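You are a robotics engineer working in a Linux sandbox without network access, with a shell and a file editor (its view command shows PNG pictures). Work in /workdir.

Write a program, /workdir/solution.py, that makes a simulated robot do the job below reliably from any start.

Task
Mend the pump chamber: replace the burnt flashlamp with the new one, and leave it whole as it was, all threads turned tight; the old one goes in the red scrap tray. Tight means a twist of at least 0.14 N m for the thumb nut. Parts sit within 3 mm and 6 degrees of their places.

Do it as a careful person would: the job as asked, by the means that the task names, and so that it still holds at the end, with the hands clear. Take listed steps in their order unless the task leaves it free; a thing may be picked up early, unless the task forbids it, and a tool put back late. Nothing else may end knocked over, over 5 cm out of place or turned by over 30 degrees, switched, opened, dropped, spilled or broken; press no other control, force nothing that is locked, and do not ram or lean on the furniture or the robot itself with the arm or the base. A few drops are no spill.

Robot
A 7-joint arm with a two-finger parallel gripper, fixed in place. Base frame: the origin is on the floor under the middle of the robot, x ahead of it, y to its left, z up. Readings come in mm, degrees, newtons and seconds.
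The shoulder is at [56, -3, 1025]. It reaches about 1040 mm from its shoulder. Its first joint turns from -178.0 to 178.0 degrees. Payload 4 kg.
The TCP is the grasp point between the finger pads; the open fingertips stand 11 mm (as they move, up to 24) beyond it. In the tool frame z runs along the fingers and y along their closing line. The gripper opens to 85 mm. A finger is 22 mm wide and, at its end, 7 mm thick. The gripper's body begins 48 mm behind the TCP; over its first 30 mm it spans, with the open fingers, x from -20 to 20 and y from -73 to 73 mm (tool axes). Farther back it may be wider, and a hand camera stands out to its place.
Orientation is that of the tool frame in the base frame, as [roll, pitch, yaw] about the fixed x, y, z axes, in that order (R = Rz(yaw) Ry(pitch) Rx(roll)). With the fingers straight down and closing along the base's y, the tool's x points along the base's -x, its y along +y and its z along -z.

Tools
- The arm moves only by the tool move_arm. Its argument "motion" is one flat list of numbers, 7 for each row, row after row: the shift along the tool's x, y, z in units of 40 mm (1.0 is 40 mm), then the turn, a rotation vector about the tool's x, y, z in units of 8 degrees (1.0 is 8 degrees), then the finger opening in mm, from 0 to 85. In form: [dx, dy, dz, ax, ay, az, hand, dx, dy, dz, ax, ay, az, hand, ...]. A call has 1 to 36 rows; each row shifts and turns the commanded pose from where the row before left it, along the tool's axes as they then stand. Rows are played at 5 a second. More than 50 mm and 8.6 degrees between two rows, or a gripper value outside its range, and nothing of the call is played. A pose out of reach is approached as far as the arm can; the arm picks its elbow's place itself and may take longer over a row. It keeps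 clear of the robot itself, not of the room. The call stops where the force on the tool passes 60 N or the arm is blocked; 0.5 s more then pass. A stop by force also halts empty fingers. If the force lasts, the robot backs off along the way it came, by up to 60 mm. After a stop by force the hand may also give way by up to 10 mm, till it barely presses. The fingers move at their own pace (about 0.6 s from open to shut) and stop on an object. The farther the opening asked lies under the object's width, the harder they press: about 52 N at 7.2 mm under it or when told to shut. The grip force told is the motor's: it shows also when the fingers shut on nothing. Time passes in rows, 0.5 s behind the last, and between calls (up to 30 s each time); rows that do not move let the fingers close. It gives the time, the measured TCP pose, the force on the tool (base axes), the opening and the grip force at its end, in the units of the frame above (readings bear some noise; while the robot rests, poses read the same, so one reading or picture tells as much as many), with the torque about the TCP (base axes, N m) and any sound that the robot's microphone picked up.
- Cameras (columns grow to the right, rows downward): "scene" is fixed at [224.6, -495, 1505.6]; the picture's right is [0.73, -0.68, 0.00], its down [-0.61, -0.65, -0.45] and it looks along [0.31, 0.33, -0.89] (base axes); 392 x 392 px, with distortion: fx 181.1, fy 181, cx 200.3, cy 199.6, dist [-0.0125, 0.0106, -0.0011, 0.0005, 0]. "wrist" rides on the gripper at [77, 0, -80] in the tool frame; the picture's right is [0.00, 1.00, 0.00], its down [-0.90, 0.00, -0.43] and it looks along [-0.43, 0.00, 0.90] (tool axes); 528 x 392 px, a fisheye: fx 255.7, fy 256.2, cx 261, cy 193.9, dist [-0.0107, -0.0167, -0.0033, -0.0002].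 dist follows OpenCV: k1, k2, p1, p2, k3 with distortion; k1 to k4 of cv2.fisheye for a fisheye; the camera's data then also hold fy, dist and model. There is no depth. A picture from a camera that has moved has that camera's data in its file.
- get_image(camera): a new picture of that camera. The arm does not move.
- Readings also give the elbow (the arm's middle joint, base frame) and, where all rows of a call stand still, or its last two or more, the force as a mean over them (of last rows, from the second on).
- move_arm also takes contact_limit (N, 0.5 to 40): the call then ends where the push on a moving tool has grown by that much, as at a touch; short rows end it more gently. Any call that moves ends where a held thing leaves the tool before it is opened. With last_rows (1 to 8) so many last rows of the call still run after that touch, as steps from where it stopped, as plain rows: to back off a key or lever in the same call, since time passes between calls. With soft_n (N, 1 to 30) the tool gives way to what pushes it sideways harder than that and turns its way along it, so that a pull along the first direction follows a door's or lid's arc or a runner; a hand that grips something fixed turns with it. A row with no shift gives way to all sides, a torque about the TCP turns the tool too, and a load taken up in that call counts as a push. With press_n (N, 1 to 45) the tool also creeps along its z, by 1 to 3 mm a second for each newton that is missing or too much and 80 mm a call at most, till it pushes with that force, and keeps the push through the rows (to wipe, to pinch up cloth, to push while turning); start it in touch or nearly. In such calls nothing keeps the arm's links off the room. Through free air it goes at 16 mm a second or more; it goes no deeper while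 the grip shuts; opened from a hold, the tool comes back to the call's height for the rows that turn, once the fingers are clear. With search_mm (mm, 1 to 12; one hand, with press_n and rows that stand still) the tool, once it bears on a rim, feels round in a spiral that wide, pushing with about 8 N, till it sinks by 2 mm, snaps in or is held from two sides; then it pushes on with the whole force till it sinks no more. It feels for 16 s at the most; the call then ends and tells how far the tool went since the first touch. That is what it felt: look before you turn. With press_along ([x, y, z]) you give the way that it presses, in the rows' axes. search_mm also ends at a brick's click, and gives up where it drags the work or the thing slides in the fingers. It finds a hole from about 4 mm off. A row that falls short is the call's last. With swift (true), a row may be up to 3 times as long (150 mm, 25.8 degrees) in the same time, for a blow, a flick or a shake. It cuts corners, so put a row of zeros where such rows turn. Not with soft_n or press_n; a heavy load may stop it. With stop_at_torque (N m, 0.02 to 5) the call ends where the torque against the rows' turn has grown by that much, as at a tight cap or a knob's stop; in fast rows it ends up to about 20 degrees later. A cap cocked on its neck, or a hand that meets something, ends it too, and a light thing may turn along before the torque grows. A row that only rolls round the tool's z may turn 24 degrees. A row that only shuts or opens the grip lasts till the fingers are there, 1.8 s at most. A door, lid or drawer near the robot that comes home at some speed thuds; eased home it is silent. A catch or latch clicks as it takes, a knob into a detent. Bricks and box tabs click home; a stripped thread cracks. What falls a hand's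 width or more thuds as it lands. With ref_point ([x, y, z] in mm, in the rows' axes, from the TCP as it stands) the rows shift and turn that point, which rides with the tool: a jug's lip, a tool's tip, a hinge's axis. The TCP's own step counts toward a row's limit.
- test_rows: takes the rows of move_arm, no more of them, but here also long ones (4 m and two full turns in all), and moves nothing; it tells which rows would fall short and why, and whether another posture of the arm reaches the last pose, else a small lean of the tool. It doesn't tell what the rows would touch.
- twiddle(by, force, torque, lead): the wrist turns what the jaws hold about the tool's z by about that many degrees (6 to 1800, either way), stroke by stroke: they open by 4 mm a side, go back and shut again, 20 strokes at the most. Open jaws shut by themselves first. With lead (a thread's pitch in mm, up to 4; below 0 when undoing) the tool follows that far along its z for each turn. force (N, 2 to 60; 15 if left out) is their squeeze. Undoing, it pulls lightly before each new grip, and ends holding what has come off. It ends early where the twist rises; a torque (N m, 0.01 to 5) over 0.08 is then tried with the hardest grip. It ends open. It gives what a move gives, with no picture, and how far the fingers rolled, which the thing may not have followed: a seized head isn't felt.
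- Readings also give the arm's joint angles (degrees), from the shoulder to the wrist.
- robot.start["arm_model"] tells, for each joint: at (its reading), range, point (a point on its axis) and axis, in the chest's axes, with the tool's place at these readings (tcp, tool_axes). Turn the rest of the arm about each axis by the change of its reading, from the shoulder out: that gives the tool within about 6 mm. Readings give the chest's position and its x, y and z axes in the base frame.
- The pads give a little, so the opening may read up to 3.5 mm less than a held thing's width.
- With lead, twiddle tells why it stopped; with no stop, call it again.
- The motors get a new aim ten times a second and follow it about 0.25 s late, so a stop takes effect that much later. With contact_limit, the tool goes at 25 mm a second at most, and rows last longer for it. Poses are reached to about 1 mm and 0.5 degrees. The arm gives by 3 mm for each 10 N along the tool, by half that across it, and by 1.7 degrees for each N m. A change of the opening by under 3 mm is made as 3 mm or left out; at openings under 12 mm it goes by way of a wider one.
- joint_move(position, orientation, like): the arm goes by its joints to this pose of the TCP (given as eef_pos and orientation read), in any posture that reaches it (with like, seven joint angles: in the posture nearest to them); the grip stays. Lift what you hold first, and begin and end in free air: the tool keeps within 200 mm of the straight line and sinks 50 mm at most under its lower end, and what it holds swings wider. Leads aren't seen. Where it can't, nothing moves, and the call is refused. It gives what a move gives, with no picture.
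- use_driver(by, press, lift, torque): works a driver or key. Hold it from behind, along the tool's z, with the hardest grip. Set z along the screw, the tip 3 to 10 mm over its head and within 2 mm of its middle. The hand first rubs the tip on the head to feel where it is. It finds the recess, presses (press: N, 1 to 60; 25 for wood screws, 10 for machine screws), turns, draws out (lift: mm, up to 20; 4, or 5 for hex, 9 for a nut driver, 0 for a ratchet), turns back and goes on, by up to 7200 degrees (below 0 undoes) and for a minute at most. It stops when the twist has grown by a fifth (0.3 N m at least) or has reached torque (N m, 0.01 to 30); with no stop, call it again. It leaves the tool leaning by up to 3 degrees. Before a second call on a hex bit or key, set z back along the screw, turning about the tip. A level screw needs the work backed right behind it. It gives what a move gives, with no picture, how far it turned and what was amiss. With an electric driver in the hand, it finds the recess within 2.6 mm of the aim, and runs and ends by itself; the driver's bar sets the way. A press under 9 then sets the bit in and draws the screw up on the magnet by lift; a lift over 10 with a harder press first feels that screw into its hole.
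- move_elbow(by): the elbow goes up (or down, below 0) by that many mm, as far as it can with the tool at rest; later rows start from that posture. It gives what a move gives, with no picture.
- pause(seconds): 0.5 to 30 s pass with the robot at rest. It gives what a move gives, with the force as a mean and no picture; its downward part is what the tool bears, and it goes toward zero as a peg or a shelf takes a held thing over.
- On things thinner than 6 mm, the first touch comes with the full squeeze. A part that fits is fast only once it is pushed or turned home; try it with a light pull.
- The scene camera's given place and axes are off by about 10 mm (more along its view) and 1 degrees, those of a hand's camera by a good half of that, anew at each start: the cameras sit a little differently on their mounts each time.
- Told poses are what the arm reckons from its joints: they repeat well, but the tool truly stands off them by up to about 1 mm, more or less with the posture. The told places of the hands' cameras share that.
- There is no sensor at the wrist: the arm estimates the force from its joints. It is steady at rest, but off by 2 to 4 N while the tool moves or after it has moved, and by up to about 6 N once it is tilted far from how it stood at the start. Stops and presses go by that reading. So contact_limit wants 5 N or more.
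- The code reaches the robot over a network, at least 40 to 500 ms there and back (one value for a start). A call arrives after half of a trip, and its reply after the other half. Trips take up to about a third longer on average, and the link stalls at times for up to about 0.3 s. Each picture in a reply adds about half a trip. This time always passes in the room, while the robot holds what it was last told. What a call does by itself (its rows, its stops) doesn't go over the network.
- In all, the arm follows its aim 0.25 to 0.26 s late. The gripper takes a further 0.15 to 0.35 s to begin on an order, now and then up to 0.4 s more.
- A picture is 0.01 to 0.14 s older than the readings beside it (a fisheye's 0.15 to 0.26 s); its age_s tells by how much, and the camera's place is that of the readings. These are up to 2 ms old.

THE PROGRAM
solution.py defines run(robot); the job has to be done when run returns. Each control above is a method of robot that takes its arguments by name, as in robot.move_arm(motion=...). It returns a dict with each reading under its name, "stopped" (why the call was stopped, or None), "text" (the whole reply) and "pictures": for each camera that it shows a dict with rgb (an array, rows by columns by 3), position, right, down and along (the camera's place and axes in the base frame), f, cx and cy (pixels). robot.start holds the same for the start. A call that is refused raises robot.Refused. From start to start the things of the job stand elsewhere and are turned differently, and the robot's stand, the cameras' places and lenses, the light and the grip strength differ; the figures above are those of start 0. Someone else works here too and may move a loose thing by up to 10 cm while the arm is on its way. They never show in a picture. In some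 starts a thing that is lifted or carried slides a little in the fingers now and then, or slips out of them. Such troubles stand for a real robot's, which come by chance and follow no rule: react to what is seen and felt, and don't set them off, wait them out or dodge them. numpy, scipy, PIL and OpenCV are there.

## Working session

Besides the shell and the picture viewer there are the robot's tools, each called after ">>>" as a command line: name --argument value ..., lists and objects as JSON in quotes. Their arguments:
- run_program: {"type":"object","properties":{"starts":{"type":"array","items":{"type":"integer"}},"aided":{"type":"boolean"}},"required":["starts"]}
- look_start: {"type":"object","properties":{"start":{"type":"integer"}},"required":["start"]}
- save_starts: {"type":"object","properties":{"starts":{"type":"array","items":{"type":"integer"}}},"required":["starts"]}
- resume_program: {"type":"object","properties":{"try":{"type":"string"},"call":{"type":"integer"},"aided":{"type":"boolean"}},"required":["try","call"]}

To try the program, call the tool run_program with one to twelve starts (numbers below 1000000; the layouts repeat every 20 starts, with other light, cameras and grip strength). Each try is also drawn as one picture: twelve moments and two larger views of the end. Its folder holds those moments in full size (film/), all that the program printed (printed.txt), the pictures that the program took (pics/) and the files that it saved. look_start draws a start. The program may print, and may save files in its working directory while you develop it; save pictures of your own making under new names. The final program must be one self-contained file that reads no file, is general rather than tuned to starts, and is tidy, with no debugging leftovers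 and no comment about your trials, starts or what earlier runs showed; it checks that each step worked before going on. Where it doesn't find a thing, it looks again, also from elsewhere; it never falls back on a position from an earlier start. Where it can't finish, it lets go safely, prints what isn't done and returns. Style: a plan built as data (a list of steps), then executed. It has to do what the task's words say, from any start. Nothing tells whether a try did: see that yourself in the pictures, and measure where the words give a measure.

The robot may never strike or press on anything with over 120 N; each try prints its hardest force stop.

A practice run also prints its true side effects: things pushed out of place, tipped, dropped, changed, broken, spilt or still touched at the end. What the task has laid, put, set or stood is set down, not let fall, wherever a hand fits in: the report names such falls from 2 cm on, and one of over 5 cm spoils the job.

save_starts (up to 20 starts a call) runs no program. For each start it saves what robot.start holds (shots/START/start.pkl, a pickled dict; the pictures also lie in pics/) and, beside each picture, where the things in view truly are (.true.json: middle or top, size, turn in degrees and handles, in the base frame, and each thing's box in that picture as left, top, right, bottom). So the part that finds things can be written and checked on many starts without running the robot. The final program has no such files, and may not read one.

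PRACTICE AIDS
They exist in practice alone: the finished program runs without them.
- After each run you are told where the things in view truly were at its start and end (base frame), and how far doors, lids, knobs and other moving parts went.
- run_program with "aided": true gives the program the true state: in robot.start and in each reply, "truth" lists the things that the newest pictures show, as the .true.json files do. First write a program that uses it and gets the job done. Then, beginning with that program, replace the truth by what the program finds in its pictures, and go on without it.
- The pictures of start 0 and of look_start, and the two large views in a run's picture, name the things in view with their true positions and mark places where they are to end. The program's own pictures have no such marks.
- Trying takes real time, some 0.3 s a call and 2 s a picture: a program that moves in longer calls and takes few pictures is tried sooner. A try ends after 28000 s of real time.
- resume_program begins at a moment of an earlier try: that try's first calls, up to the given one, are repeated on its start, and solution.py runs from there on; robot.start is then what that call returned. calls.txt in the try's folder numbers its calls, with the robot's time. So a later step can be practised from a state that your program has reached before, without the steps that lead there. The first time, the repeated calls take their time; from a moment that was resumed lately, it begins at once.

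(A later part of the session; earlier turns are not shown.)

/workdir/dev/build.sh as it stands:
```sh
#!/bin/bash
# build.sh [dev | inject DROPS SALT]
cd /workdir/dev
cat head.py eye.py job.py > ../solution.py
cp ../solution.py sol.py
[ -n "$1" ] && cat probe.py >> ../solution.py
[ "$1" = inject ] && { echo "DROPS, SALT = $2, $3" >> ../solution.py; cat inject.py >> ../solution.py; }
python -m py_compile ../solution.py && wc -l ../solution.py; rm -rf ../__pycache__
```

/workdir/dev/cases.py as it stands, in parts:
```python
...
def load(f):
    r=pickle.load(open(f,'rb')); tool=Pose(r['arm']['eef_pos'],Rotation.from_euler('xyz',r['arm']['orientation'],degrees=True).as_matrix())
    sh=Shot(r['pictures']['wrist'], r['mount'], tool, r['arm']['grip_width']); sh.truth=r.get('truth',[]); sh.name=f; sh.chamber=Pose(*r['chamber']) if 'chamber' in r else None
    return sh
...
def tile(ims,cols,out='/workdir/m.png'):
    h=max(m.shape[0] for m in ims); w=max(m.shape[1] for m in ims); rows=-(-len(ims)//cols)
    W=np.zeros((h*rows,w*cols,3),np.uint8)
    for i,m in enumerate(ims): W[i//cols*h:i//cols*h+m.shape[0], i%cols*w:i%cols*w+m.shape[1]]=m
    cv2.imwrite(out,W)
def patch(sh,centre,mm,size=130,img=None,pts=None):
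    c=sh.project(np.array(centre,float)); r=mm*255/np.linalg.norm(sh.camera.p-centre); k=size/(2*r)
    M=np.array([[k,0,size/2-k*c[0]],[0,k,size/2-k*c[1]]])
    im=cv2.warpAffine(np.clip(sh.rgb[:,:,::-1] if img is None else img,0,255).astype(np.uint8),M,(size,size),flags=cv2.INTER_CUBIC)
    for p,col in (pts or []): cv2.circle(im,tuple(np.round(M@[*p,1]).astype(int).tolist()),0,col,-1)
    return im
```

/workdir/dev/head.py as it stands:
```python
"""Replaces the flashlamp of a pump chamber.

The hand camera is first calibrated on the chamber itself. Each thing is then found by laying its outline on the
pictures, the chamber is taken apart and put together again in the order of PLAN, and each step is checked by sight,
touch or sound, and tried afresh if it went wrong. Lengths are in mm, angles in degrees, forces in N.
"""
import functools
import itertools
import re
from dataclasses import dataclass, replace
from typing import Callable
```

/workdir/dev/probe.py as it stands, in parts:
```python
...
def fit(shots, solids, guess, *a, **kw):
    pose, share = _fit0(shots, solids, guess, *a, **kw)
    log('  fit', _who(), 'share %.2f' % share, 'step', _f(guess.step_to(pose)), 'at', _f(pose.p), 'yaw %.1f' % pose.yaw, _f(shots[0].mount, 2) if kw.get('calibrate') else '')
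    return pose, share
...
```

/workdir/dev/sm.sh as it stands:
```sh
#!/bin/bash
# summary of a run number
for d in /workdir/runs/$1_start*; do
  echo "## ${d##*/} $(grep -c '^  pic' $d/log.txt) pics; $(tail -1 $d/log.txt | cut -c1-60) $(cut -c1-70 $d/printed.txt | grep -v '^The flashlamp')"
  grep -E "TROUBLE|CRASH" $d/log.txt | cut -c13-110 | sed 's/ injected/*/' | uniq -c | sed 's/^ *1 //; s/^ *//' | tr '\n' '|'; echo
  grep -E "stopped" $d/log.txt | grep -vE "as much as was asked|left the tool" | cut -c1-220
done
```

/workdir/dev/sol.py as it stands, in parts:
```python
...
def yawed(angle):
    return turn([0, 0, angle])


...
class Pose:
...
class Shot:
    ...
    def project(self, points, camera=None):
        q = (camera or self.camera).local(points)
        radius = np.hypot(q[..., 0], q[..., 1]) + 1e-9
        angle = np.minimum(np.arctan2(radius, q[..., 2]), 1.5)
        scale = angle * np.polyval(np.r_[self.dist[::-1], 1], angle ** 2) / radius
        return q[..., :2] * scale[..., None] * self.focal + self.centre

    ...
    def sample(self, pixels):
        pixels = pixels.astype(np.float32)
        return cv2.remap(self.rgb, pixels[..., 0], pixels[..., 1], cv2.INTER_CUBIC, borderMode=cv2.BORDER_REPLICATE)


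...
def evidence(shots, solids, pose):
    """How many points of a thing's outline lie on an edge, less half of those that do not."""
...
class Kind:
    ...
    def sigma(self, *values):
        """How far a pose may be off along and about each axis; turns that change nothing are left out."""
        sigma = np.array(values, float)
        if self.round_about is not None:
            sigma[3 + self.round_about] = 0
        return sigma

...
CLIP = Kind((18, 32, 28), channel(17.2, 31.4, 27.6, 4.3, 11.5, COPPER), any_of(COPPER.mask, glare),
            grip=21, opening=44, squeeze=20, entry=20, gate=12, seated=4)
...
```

>>> run_program --starts '[300,302,303,305,310,312,315,317]' --aided true

```text
start 300: the program ran to its end; ended at 1744 s after 557 calls; force stops 0; side effects: none; picture: runs/026_start300/film.png
truly, at the start (base frame, mm): new flashlamp middle [416.0, -298.0, 926.0], turned -89.0 degrees; chamber cover middle [560.0, -10.0, 950.0], turned -90.0 degrees; thumb nut middle [560.0, 89.0, 984.0], turned -90.0 degrees; red scrap tray top [541.0, -299.0, 904.0], turned -69.0 degrees; lamp rest middle [416.0, -298.0, 914.0], turned -89.0 degrees; scrap tray middle [541.0, -299.0, 911.0], turned -69.0 degrees; long steel post middle [670.0, -190.0, 952.0], turned -90.0 degrees; short steel post middle [740.0, -230.0, 940.0], turned -90.0 degrees
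truly, at the end (base frame, mm): chamber cover middle [560.0, -9.0, 950.0], turned -90.0 degrees; thumb nut middle [560.0, 89.0, 984.0], turned 77.0 degrees; thumb nut middle [560.0, -109.0, 984.0], turned -49.0 degrees; burnt flashlamp middle [541.0, -299.0, 910.0], turned -68.0 degrees; red scrap tray top [541.0, -299.0, 904.0], turned -69.0 degrees; lamp rest middle [416.0, -298.0, 914.0], turned -89.0 degrees; laser safety glasses middle [722.0, -30.0, 925.0], turned -80.0 degrees; long steel post middle [670.0, -190.0, 952.0], turned -90.0 degrees; scrap tray middle [541.0, -299.0, 911.0], turned -69.0 degrees
truly, parts that move: laser power knob turns from 0 (shut) to 270 (open) degrees: 135 at the start, 135 to 135 on the way, 135 at the end; laser switch turns from 0 (shut) to 90 (open) degrees: 0 at the start, 0 to 0 on the way, 0 at the end; post holder thumbscrew turns from 0 (shut) to 360 (open) degrees: 0 at the start, 0 to 0 on the way, 0 at the end
The flashlamp is replaced, the chamber is whole and the burnt lamp lies in the scrap tray.

start 302: the program ran to its end; ended at 1571 s after 481 calls; force stops 0; side effects: none; picture: runs/026_start302/film.png
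truly, at the start (base frame, mm): new flashlamp middle [603.0, -370.0, 926.0], turned -115.0 degrees; chamber cover middle [610.0, -110.0, 950.0], turned -90.0 degrees; thumb nut middle [610.0, -11.0, 984.0], turned -90.0 degrees; thumb nut middle [610.0, -209.0, 984.0], turned -90.0 degrees; red scrap tray top [502.0, -106.0, 905.0], turned 73.0 degrees; scrap tray middle [502.0, -106.0, 912.0], turned 73.0 degrees
truly, at the end (base frame, mm): new flashlamp middle [603.0, -370.0, 926.0], turned -115.0 degrees; reflector hood middle [470.0, -505.0, 920.0], turned -90.0 degrees; chamber cover middle [452.0, -331.0, 925.0], turned -90.0 degrees; contact clip middle [526.0, -85.0, 919.0], turned -92.0 degrees; thumb nut middle [547.0, -317.0, 910.0], turned 90.0 degrees; contact clip middle [610.0, -175.0, 954.0], turned -90.0 degrees; thumb nut middle [565.0, -278.0, 910.0], turned 81.0 degrees; burnt flashlamp middle [610.0, -110.0, 950.0], turned -90.0 degrees; red scrap tray top [502.0, -106.0, 905.0], turned 73.0 degrees; scrap tray middle [502.0, -106.0, 912.0], turned 73.0 degrees; laser safety glasses middle [772.0, -130.0, 925.0], turned -80.0 degrees; lamp rest middle [603.0, -370.0, 914.0], turned -115.0 degrees; long steel post middle [720.0, -290.0, 952.0], turned -90.0 degrees
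truly, parts that move: laser power knob turns from 0 (shut) to 270 (open) degrees: 135 at the start, 135 to 135 on the way, 135 at the end; laser switch turns from 0 (shut) to 90 (open) degrees: 0 at the start, 0 to 0 on the way, 0 at the end; post holder thumbscrew turns from 0 (shut) to 360 (open) degrees: 0 at the start, 0 to 0 on the way, 0 at the end
Stopped, as the left clip is nowhere to be seen. Not done: pull off the left clip; pull off the right clip; lay the burnt lamp in the scrap tray; lay the new lamp in the chamber; snap on the right clip; snap on the left clip; put on the hood; put on the cover; screw the left nut tight; screw the right nut tight; see that the burnt lamp is still in the tray; take the hand away

start 303: the program ran to its end; ended at 4342 s after 1288 calls; force stops 0; side effects: none; picture: runs/026_start303/film.png
truly, at the start (base frame, mm): new flashlamp middle [341.0, -405.0, 926.0], turned -87.0 degrees; chamber cover middle [510.0, -110.0, 950.0], turned -90.0 degrees; thumb nut middle [510.0, -11.0, 984.0], turned -90.0 degrees; thumb nut middle [510.0, -209.0, 984.0], turned -90.0 degrees; red scrap tray top [501.0, -427.0, 904.0], turned -114.0 degrees; lamp rest middle [341.0, -405.0, 914.0], turned -87.0 degrees; scrap tray middle [501.0, -427.0, 911.0], turned -114.0 degrees; long steel post middle [620.0, -290.0, 952.0], turned -90.0 degrees; laser safety glasses middle [672.0, -130.0, 925.0], turned -80.0 degrees
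truly, at the end (base frame, mm): chamber cover middle [511.0, -110.0, 950.0], turned -90.0 degrees; thumb nut middle [510.0, -11.0, 984.0], turned 58.0 degrees; thumb nut middle [510.0, -209.0, 984.0], turned -8.0 degrees; burnt flashlamp middle [510.0, -435.0, 910.0], turned -117.0 degrees; red scrap tray top [510.0, -435.0, 904.0], turned -118.0 degrees; laser safety glasses middle [672.0, -130.0, 925.0], turned -80.0 degrees; lamp rest middle [340.0, -405.0, 914.0], turned -87.0 degrees; long steel post middle [620.0, -290.0, 952.0], turned -90.0 degrees
truly, parts that move: laser power knob turns from 0 (shut) to 270 (open) degrees: 135 at the start, 135 to 135 on the way, 135 at the end; laser switch turns from 0 (shut) to 90 (open) degrees: 0 at the start, 0 to 0 on the way, 0 at the end; filter wheel turns from 0 (shut) to 270 (open) degrees: 0 at the start, 0 to 0 on the way, 0 at the end; post holder thumbscrew turns from 0 (shut) to 360 (open) degrees: 0 at the start, 0 to 0 on the way, 0 at the end
The flashlamp is replaced, the chamber is whole and the burnt lamp lies in the scrap tray.

start 305: the program ran to its end; ended at 1955 s after 801 calls; force stops 0; side effects: none; picture: runs/026_start305/film.png
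truly, at the start (base frame, mm): new flashlamp middle [549.0, -338.0, 926.0], turned -92.0 degrees; chamber cover middle [660.0, -60.0, 950.0], turned -90.0 degrees; thumb nut middle [660.0, 39.0, 984.0], turned -90.0 degrees; thumb nut middle [660.0, -159.0, 984.0], turned -90.0 degrees; red scrap tray top [682.0, -372.0, 904.0], turned -76.0 degrees; lamp rest middle [549.0, -338.0, 914.0], turned -92.0 degrees
truly, at the end (base frame, mm): new flashlamp middle [620.0, -60.0, 906.0], turned -90.0 degrees; reflector hood middle [592.0, -62.0, 921.0], turned -92.0 degrees; chamber cover middle [502.0, -59.0, 925.0], turned -90.0 degrees; contact clip middle [574.0, 28.0, 915.0], turned -91.0 degrees; thumb nut middle [583.0, -203.0, 911.0], turned 90.0 degrees; contact clip middle [573.0, -134.0, 915.0], turned -90.0 degrees; thumb nut middle [640.0, -228.0, 910.0], turned 89.0 degrees; burnt flashlamp middle [685.0, -371.0, 910.0], turned -76.0 degrees; red scrap tray top [682.0, -372.0, 904.0], turned -76.0 degrees; lamp rest middle [549.0, -338.0, 914.0], turned -92.0 degrees; laser safety glasses middle [822.0, -80.0, 925.0], turned -80.0 degrees; long steel post middle [770.0, -240.0, 952.0], turned -90.0 degrees
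truly, parts that move: laser power knob turns from 0 (shut) to 270 (open) degrees: 135 at the start, 135 to 135 on the way, 135 at the end; laser switch turns from 0 (shut) to 90 (open) degrees: 0 at the start, 0 to 0 on the way, 0 at the end; post holder thumbscrew turns from 0 (shut) to 360 (open) degrees: 0 at the start, 0 to 0 on the way, 0 at the end; filter wheel turns from 0 (shut) to 270 (open) degrees: 0 at the start, 0 to 0 on the way, 0 at the end; polariser lever turns from 0 (shut) to 90 (open) degrees: 0 at the start, 0 to 0 on the way, 0 at the end
Stopped, as a place is out of reach. Not done: lay the new lamp in the chamber; snap on the right clip; snap on the left clip; put on the hood; put on the cover; screw the left nut tight; screw the right nut tight; see that the burnt lamp is still in the tray; take the hand away

start 310: the program ran to its end; ended at 2634 s after 800 calls; force stops 0; side effects: none; picture: runs/026_start310/film.png
truly, at the start (base frame, mm): new flashlamp middle [484.0, -289.0, 926.0], turned -65.0 degrees; chamber cover middle [560.0, -10.0, 950.0], turned -90.0 degrees; thumb nut middle [560.0, 89.0, 984.0], turned -90.0 degrees; thumb nut middle [560.0, -109.0, 984.0], turned -90.0 degrees; red scrap tray top [432.0, -18.0, 905.0], turned -91.0 degrees; scrap tray middle [432.0, -18.0, 912.0], turned -91.0 degrees; lamp rest middle [484.0, -289.0, 914.0], turned -65.0 degrees; laser safety glasses middle [722.0, -30.0, 925.0], turned -80.0 degrees; long steel post middle [670.0, -190.0, 952.0], turned -90.0 degrees
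truly, at the end (base frame, mm): chamber cover middle [560.0, -10.0, 950.0], turned -90.0 degrees; thumb nut middle [560.0, 89.0, 984.0], turned 68.0 degrees; thumb nut middle [560.0, -109.0, 984.0], turned -63.0 degrees; burnt flashlamp middle [433.0, -18.0, 911.0], turned -91.0 degrees; red scrap tray top [432.0, -18.0, 905.0], turned -91.0 degrees; scrap tray middle [432.0, -18.0, 912.0], turned -91.0 degrees; lamp rest middle [484.0, -289.0, 914.0], turned -65.0 degrees; laser safety glasses middle [722.0, -30.0, 925.0], turned -80.0 degrees; long steel post middle [670.0, -190.0, 952.0], turned -90.0 degrees
truly, parts that move: laser power knob turns from 0 (shut) to 270 (open) degrees: 135 at the start, 135 to 135 on the way, 135 at the end; laser switch turns from 0 (shut) to 90 (open) degrees: 0 at the start, 0 to 0 on the way, 0 at the end; post holder thumbscrew turns from 0 (shut) to 360 (open) degrees: 0 at the start, 0 to 0 on the way, 0 at the end; filter wheel turns from 0 (shut) to 270 (open) degrees: 0 at the start, 0 to 0 on the way, 0 at the end
The flashlamp is replaced, the chamber is whole and the burnt lamp lies in the scrap tray.

start 312: the program ran to its end; ended at 1891 s after 628 calls; force stops 0; side effects: none; picture: runs/026_start312/film.png
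truly, at the start (base frame, mm): new flashlamp middle [533.0, -176.0, 926.0], turned -84.0 degrees; chamber cover middle [660.0, 90.0, 950.0], turned -90.0 degrees; thumb nut middle [660.0, -9.0, 984.0], turned -90.0 degrees; red scrap tray top [671.0, -185.0, 904.0], turned -91.0 degrees; lamp rest middle [533.0, -176.0, 914.0], turned -84.0 degrees; scrap tray middle [671.0, -185.0, 911.0], turned -91.0 degrees; long steel post middle [770.0, -90.0, 952.0], turned -90.0 degrees
truly, at the end (base frame, mm): chamber cover middle [660.0, 90.0, 950.0], turned -90.0 degrees; thumb nut middle [660.0, 189.0, 984.0], turned 82.0 degrees; thumb nut middle [660.0, -9.0, 984.0], turned -38.0 degrees; burnt flashlamp middle [671.0, -187.0, 910.0], turned -91.0 degrees; red scrap tray top [671.0, -185.0, 904.0], turned -91.0 degrees; lamp rest middle [533.0, -176.0, 914.0], turned -84.0 degrees; laser safety glasses middle [822.0, 70.0, 925.0], turned -80.0 degrees; long steel post middle [770.0, -90.0, 952.0], turned -90.0 degrees; scrap tray middle [671.0, -185.0, 911.0], turned -91.0 degrees
truly, parts that move: laser power knob turns from 0 (shut) to 270 (open) degrees: 135 at the start, 135 to 135 on the way, 135 at the end; laser switch turns from 0 (shut) to 90 (open) degrees: 0 at the start, 0 to 0 on the way, 0 at the end; filter wheel turns from 0 (shut) to 270 (open) degrees: 0 at the start, 0 to 0 on the way, 0 at the end; post holder thumbscrew turns from 0 (shut) to 360 (open) degrees: 0 at the start, 0 to 0 on the way, 0 at the end
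The flashlamp is replaced, the chamber is whole and the burnt lamp lies in the scrap tray.

start 315: the program ran to its end; ended at 1715 s after 539 calls; force stops 0; side effects: none; picture: runs/026_start315/film.png
truly, at the start (base frame, mm): new flashlamp middle [320.0, -200.0, 926.0], turned -86.0 degrees; chamber cover middle [460.0, 90.0, 950.0], turned -90.0 degrees; thumb nut middle [460.0, 189.0, 984.0], turned -90.0 degrees; thumb nut middle [460.0, -9.0, 984.0], turned -90.0 degrees; red scrap tray top [483.0, -201.0, 904.0], turned 81.0 degrees; long steel post middle [570.0, -90.0, 952.0], turned -90.0 degrees; lamp rest middle [320.0, -200.0, 914.0], turned -86.0 degrees; scrap tray middle [483.0, -201.0, 911.0], turned 81.0 degrees; laser safety glasses middle [622.0, 70.0, 925.0], turned -80.0 degrees; short steel post middle [640.0, -130.0, 940.0], turned -90.0 degrees; grey glass filter middle [650.0, -221.0, 931.0], turned -90.0 degrees; red glass filter middle [650.0, -256.0, 931.0], turned -90.0 degrees; filter rack middle [650.0, -250.0, 913.0], turned -90.0 degrees; blue glass filter middle [650.0, -291.0, 931.0], turned -90.0 degrees
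truly, at the end (base frame, mm): chamber cover middle [461.0, 91.0, 950.0], turned 90.0 degrees; thumb nut middle [460.0, 189.0, 984.0], turned 70.0 degrees; thumb nut middle [460.0, -9.0, 984.0], turned 70.0 degrees; burnt flashlamp middle [484.0, -202.0, 910.0], turned -98.0 degrees; red scrap tray top [483.0, -201.0, 904.0], turned 81.0 degrees; laser safety glasses middle [622.0, 70.0, 925.0], turned -80.0 degrees; lamp rest middle [320.0, -200.0, 914.0], turned -86.0 degrees; long steel post middle [570.0, -90.0, 952.0], turned -90.0 degrees; scrap tray middle [483.0, -201.0, 911.0], turned 81.0 degrees
truly, parts that move: laser power knob turns from 0 (shut) to 270 (open) degrees: 135 at the start, 135 to 135 on the way, 135 at the end; laser switch turns from 0 (shut) to 90 (open) degrees: 0 at the start, 0 to 0 on the way, 0 at the end; filter wheel turns from 0 (shut) to 270 (open) degrees: 0 at the start, 0 to 0 on the way, 0 at the end; post holder thumbscrew turns from 0 (shut) to 360 (open) degrees: 0 at the start, 0 to 0 on the way, 0 at the end
The flashlamp is replaced, the chamber is whole and the burnt lamp lies in the scrap tray.

start 317: the program ran to its end; ended at 1703 s after 567 calls; force stops 0; side effects: none; picture: runs/026_start317/film.png
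truly, at the start (base frame, mm): new flashlamp middle [520.0, -269.0, 926.0], turned -90.0 degrees; chamber cover middle [660.0, -10.0, 950.0], turned -90.0 degrees; thumb nut middle [660.0, 89.0, 984.0], turned -90.0 degrees; thumb nut middle [660.0, -109.0, 984.0], turned -90.0 degrees; red scrap tray top [642.0, -286.0, 904.0], turned -109.0 degrees; lamp rest middle [520.0, -269.0, 914.0], turned -90.0 degrees
truly, at the end (base frame, mm): chamber cover middle [660.0, -9.0, 950.0], turned 90.0 degrees; thumb nut middle [660.0, 89.0, 984.0], turned -116.0 degrees; thumb nut middle [660.0, -109.0, 984.0], turned 67.0 degrees; burnt flashlamp middle [641.0, -285.0, 910.0], turned -109.0 degrees; red scrap tray top [642.0, -286.0, 904.0], turned -109.0 degrees; lamp rest middle [520.0, -269.0, 914.0], turned -90.0 degrees; laser safety glasses middle [822.0, -30.0, 925.0], turned -80.0 degrees; scrap tray middle [642.0, -286.0, 911.0], turned -109.0 degrees; long steel post middle [770.0, -190.0, 952.0], turned -90.0 degrees
truly, parts that move: laser power knob turns from 0 (shut) to 270 (open) degrees: 135 at the start, 135 to 135 on the way, 135 at the end; laser switch turns from 0 (shut) to 90 (open) degrees: 0 at the start, 0 to 0 on the way, 0 at the end; post holder thumbscrew turns from 0 (shut) to 360 (open) degrees: 0 at the start, 0 to 0 on the way, 0 at the end
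The flashlamp is replaced, the chamber is whole and the burnt lamp lies in the scrap tray.
```

```bash
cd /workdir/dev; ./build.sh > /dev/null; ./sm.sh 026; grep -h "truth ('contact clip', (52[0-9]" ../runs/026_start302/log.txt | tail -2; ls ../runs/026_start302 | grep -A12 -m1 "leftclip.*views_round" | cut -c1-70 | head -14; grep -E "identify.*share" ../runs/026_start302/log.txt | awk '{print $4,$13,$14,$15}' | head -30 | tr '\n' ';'
```

```text
## 026_start300 178 pics; END 
take_off-rightnut*|take_off-cover*|put_on-newlamp*|put_on-newlamp the new lamp does not lie in its seat|
## 026_start302 220 pics; END Stopped, as the left clip is nowhere to be seen. Not done: pull off th
take_off-cover it slipped out of the fingers|take_off-leftclip*|5 take_off-leftclip the left clip is nowhere to be seen|
## 026_start303 423 pics; END 
put_on-newlamp*|put_on-leftclip*|put_on-leftnut it slipped out of the fingers|put_on-rightnut*|2 put_on-rightnut the fingers do not get round the right nut|
## 026_start305 218 pics; END Stopped, as a place is out of reach. Not done: lay the new lamp in the
take_off-hood*|take_off-leftclip*|put_on-newlamp*|3 put_on-newlamp the fingers do not get round the new lamp|2 put_on-newlamp a place is out of reach|
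## 026_start310 257 pics; END 
take_off-leftnut*|put_on-newlamp it slipped out of the fingers|put_on-rightclip*|put_on-leftclip*|put_on-rightnut it slipped out of the fingers|
## 026_start312 196 pics; END 
take_off-rightnut*|take_off-hood*|take_off-leftclip*|
## 026_start315 172 pics; END 
take_off-cover it slipped out of the fingers|take_off-hood*|put_on-cover*|
## 026_start317 181 pics; END 
take_off-leftnut*|take_off-cover*|take_off-rightclip*|
        truth ('contact clip', (526.0, -85.0, 919.0), -92.0, 0)
060_take_off-leftclip_search-find_loose-views_round-look_from.pkl
061_take_off-leftclip_search-find_loose-views_round-look_from.pkl
062_take_off-leftclip_search-find_loose-views_round-look_from.pkl
063_take_off-leftclip_search-find_loose-views_round-look_from.pkl
064_take_off-leftclip_search-find_loose-views_round-look_from.pkl
065_take_off-leftclip_search-find_loose-views_round-look_from.pkl
066_take_off-leftclip_search-find_loose-views_round-look_from.pkl
067_take_off-leftclip_search-find_loose-views_round-look_from.pkl
068_take_off-leftclip_search-find_loose-views_round-look_from.pkl
069_take_off-leftclip_search-find_loose-views_round-look_from.pkl
070_take_off-leftclip_search-find_loose-views_round-look_from.pkl
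071_take_off-leftclip_search-find_loose-views_round-look_from.pkl
072_take_off-leftclip_search-find_loose-views_round-look_from.pkl
0.12 [609.3 -113.2 995.9];0.03 [611.2 -111.6 924.8];0.08 [610.0 -105.0 952.8];0.10 [616.4 -107.5 924.8];0.76 [609.4 -109.9 950.7];0.03 [610.0 -109.9 924.8];0.76 [609.4 -109.9 950.7];0.03 [610.0 -110.0 924.8];0.76 [609.4 -109.9 950.7];0.03 [610.0 -110.0 924.8];0.76 [609.4 -109.9 950.7];0.03 [610.0 -110.0 924.8];0.01 [612.5 -72.1 969.5];0.01 [616.1 -79.9 924.8];0.01 [614.0 -99.6 972.5];0.08 [618.1 -102.3 924.9];0.01 [605.6 -134.1 965.7];0.01 [603.3 -137.3 924.9];0.66 [609.4 -110.0 950.7];0.04 [610.1 -110.3 924.8];0.76 [609.4 -109.9 950.7];0.03 [610.0 -110.0 924.8];0.33 [607.5 -110.6 954.1];0.08 [611.4 -108.4 929.4];0.35 [607.5 -110.6 954.1];0.08 [611.4 -108.4 929.4];0.00 [524.8 -116.0 947.4];0.00 [524.8 -116.0 914.8];0.05 [522.8 -84.0 933.4];0.02 [524.2 -83.9 914.8];
```

```bash
cd /workdir/dev; cat > e1.py <<'EOF'
from cases import *
fs=sorted(glob.glob('/workdir/runs/026_start302/06[0-3]_*.pkl')); sh=[load(f) for f in fs]
c=np.array([526,-85,919.]); P=Pose(c,yawed(88))
ims=[patch(s,c,70,220) for s in sh]+[patch(s,c,70,220,img=np.repeat(CLIP.colour(s.rgb)[...,None]*255,3,2)) for s in sh]
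tile(ims,4)
print(fit(sh,CLIP.solids,P,CLIP.sigma(4,4,4,10,10,10))[1],evidence(sh,CLIP.solids,fit(sh,CLIP.solids,P,CLIP.sigma(4,4,4,10,10,10))[0]))
for s in sh[:2]:
  for p in (c+[0,0,14],[500,-106,905],[490,-60,905]):
    px=s.sample(s.project(np.array([[p]],float)))[0,0]; print(px.round(),cv2.cvtColor(px[None,None],cv2.COLOR_RGB2HSV).round(2).ravel())
EOF
python e1.py
```

```text
0.07185695050202567 -100.5
[129.  70.  40.] [ 20.23   0.69 129.37]
[188.  64.  58.] [  2.5    0.69 187.58]
[177.  62.  58.] [  2.2    0.67 176.9 ]
[179. 104.  65.] [ 20.7    0.64 179.  ]
[204.  95.  95.] [2.0000e-02 5.3000e-01 2.0366e+02]
[191. 100. 102.] [359.08   0.47 190.52]
```

View /workdir/m.png

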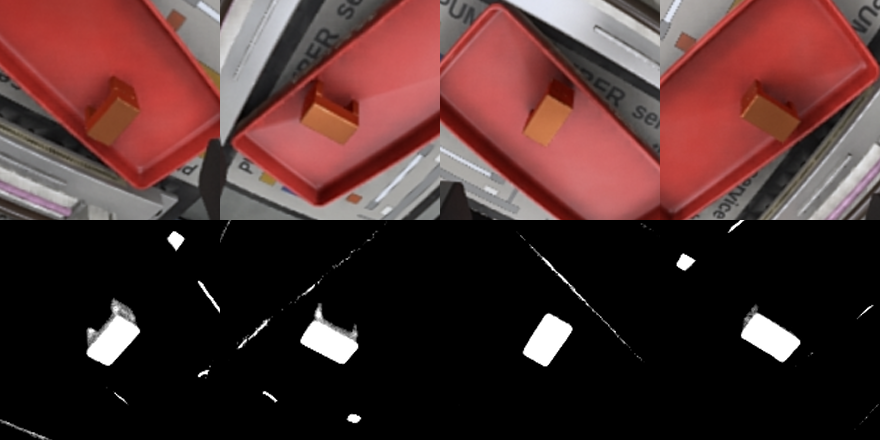

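```bash
cd /workdir; ls; ls dev; wc -l dev/head.py dev/eye.py dev/job.py solution.py; cmp solution.py dev/sol_v5.py && echo same; cat dev/build.sh
```

```text
all_scene.png
all_wrist.png
dev
m.png
m2.png
m_clip.png
m_cover.png
m_hood.png
m_nut.png
pics
runs
shots
solution.py
start0
a1.py
base.py
bench.py
build.sh
c1.py
c10.py
c2.py
c3.py
c4.py
c5.py
c6.py
c7.py
c8.py
c9.py
cal.pkl
cases.py
d1.py
d2.py
d3.py
d4.py
d5.py
d6.py
d7.py
data.py
drop.py
e1.py
e2.py
e3.py
e4.py
e5.py
e6.py
e7.py
e8.py
eye.py
eye_v1.py
eye_v2.py
eye_v5.py
head.py
inject.py
job.py
job_v1.py
job_v2.py
job_v3.py
job_v4.py
job_v5.py
lay.py
mont.py
probe.py
sm.sh
sol.py
sol_v4.py
sol_v5.py
t1.py
t2.py
t3.py
t4.py
t5.py
t6.py
t7.py
t8.py
u1.py
u2.py
u3.py
u4.py
u5.py
u6.py
v1.py
v2.py
v3.py
v4.py
v5.py
v6.py
v7.py
v8.py
vis.py
w1.py
w2.py
    12 dev/head.py
   431 dev/eye.py
  1225 dev/job.py
  1668 solution.py
  3336 total
same
#!/bin/bash
# build.sh [dev | inject DROPS SALT]
cd /workdir/dev
cat head.py eye.py job.py > ../solution.py
cp ../solution.py sol.py
[ -n "$1" ] && cat probe.py >> ../solution.py
[ "$1" = inject ] && { echo "DROPS, SALT = $2, $3" >> ../solution.py; cat inject.py >> ../solution.py; }
python -m py_compile ../solution.py && wc -l ../solution.py; rm -rf ../__pycache__
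```

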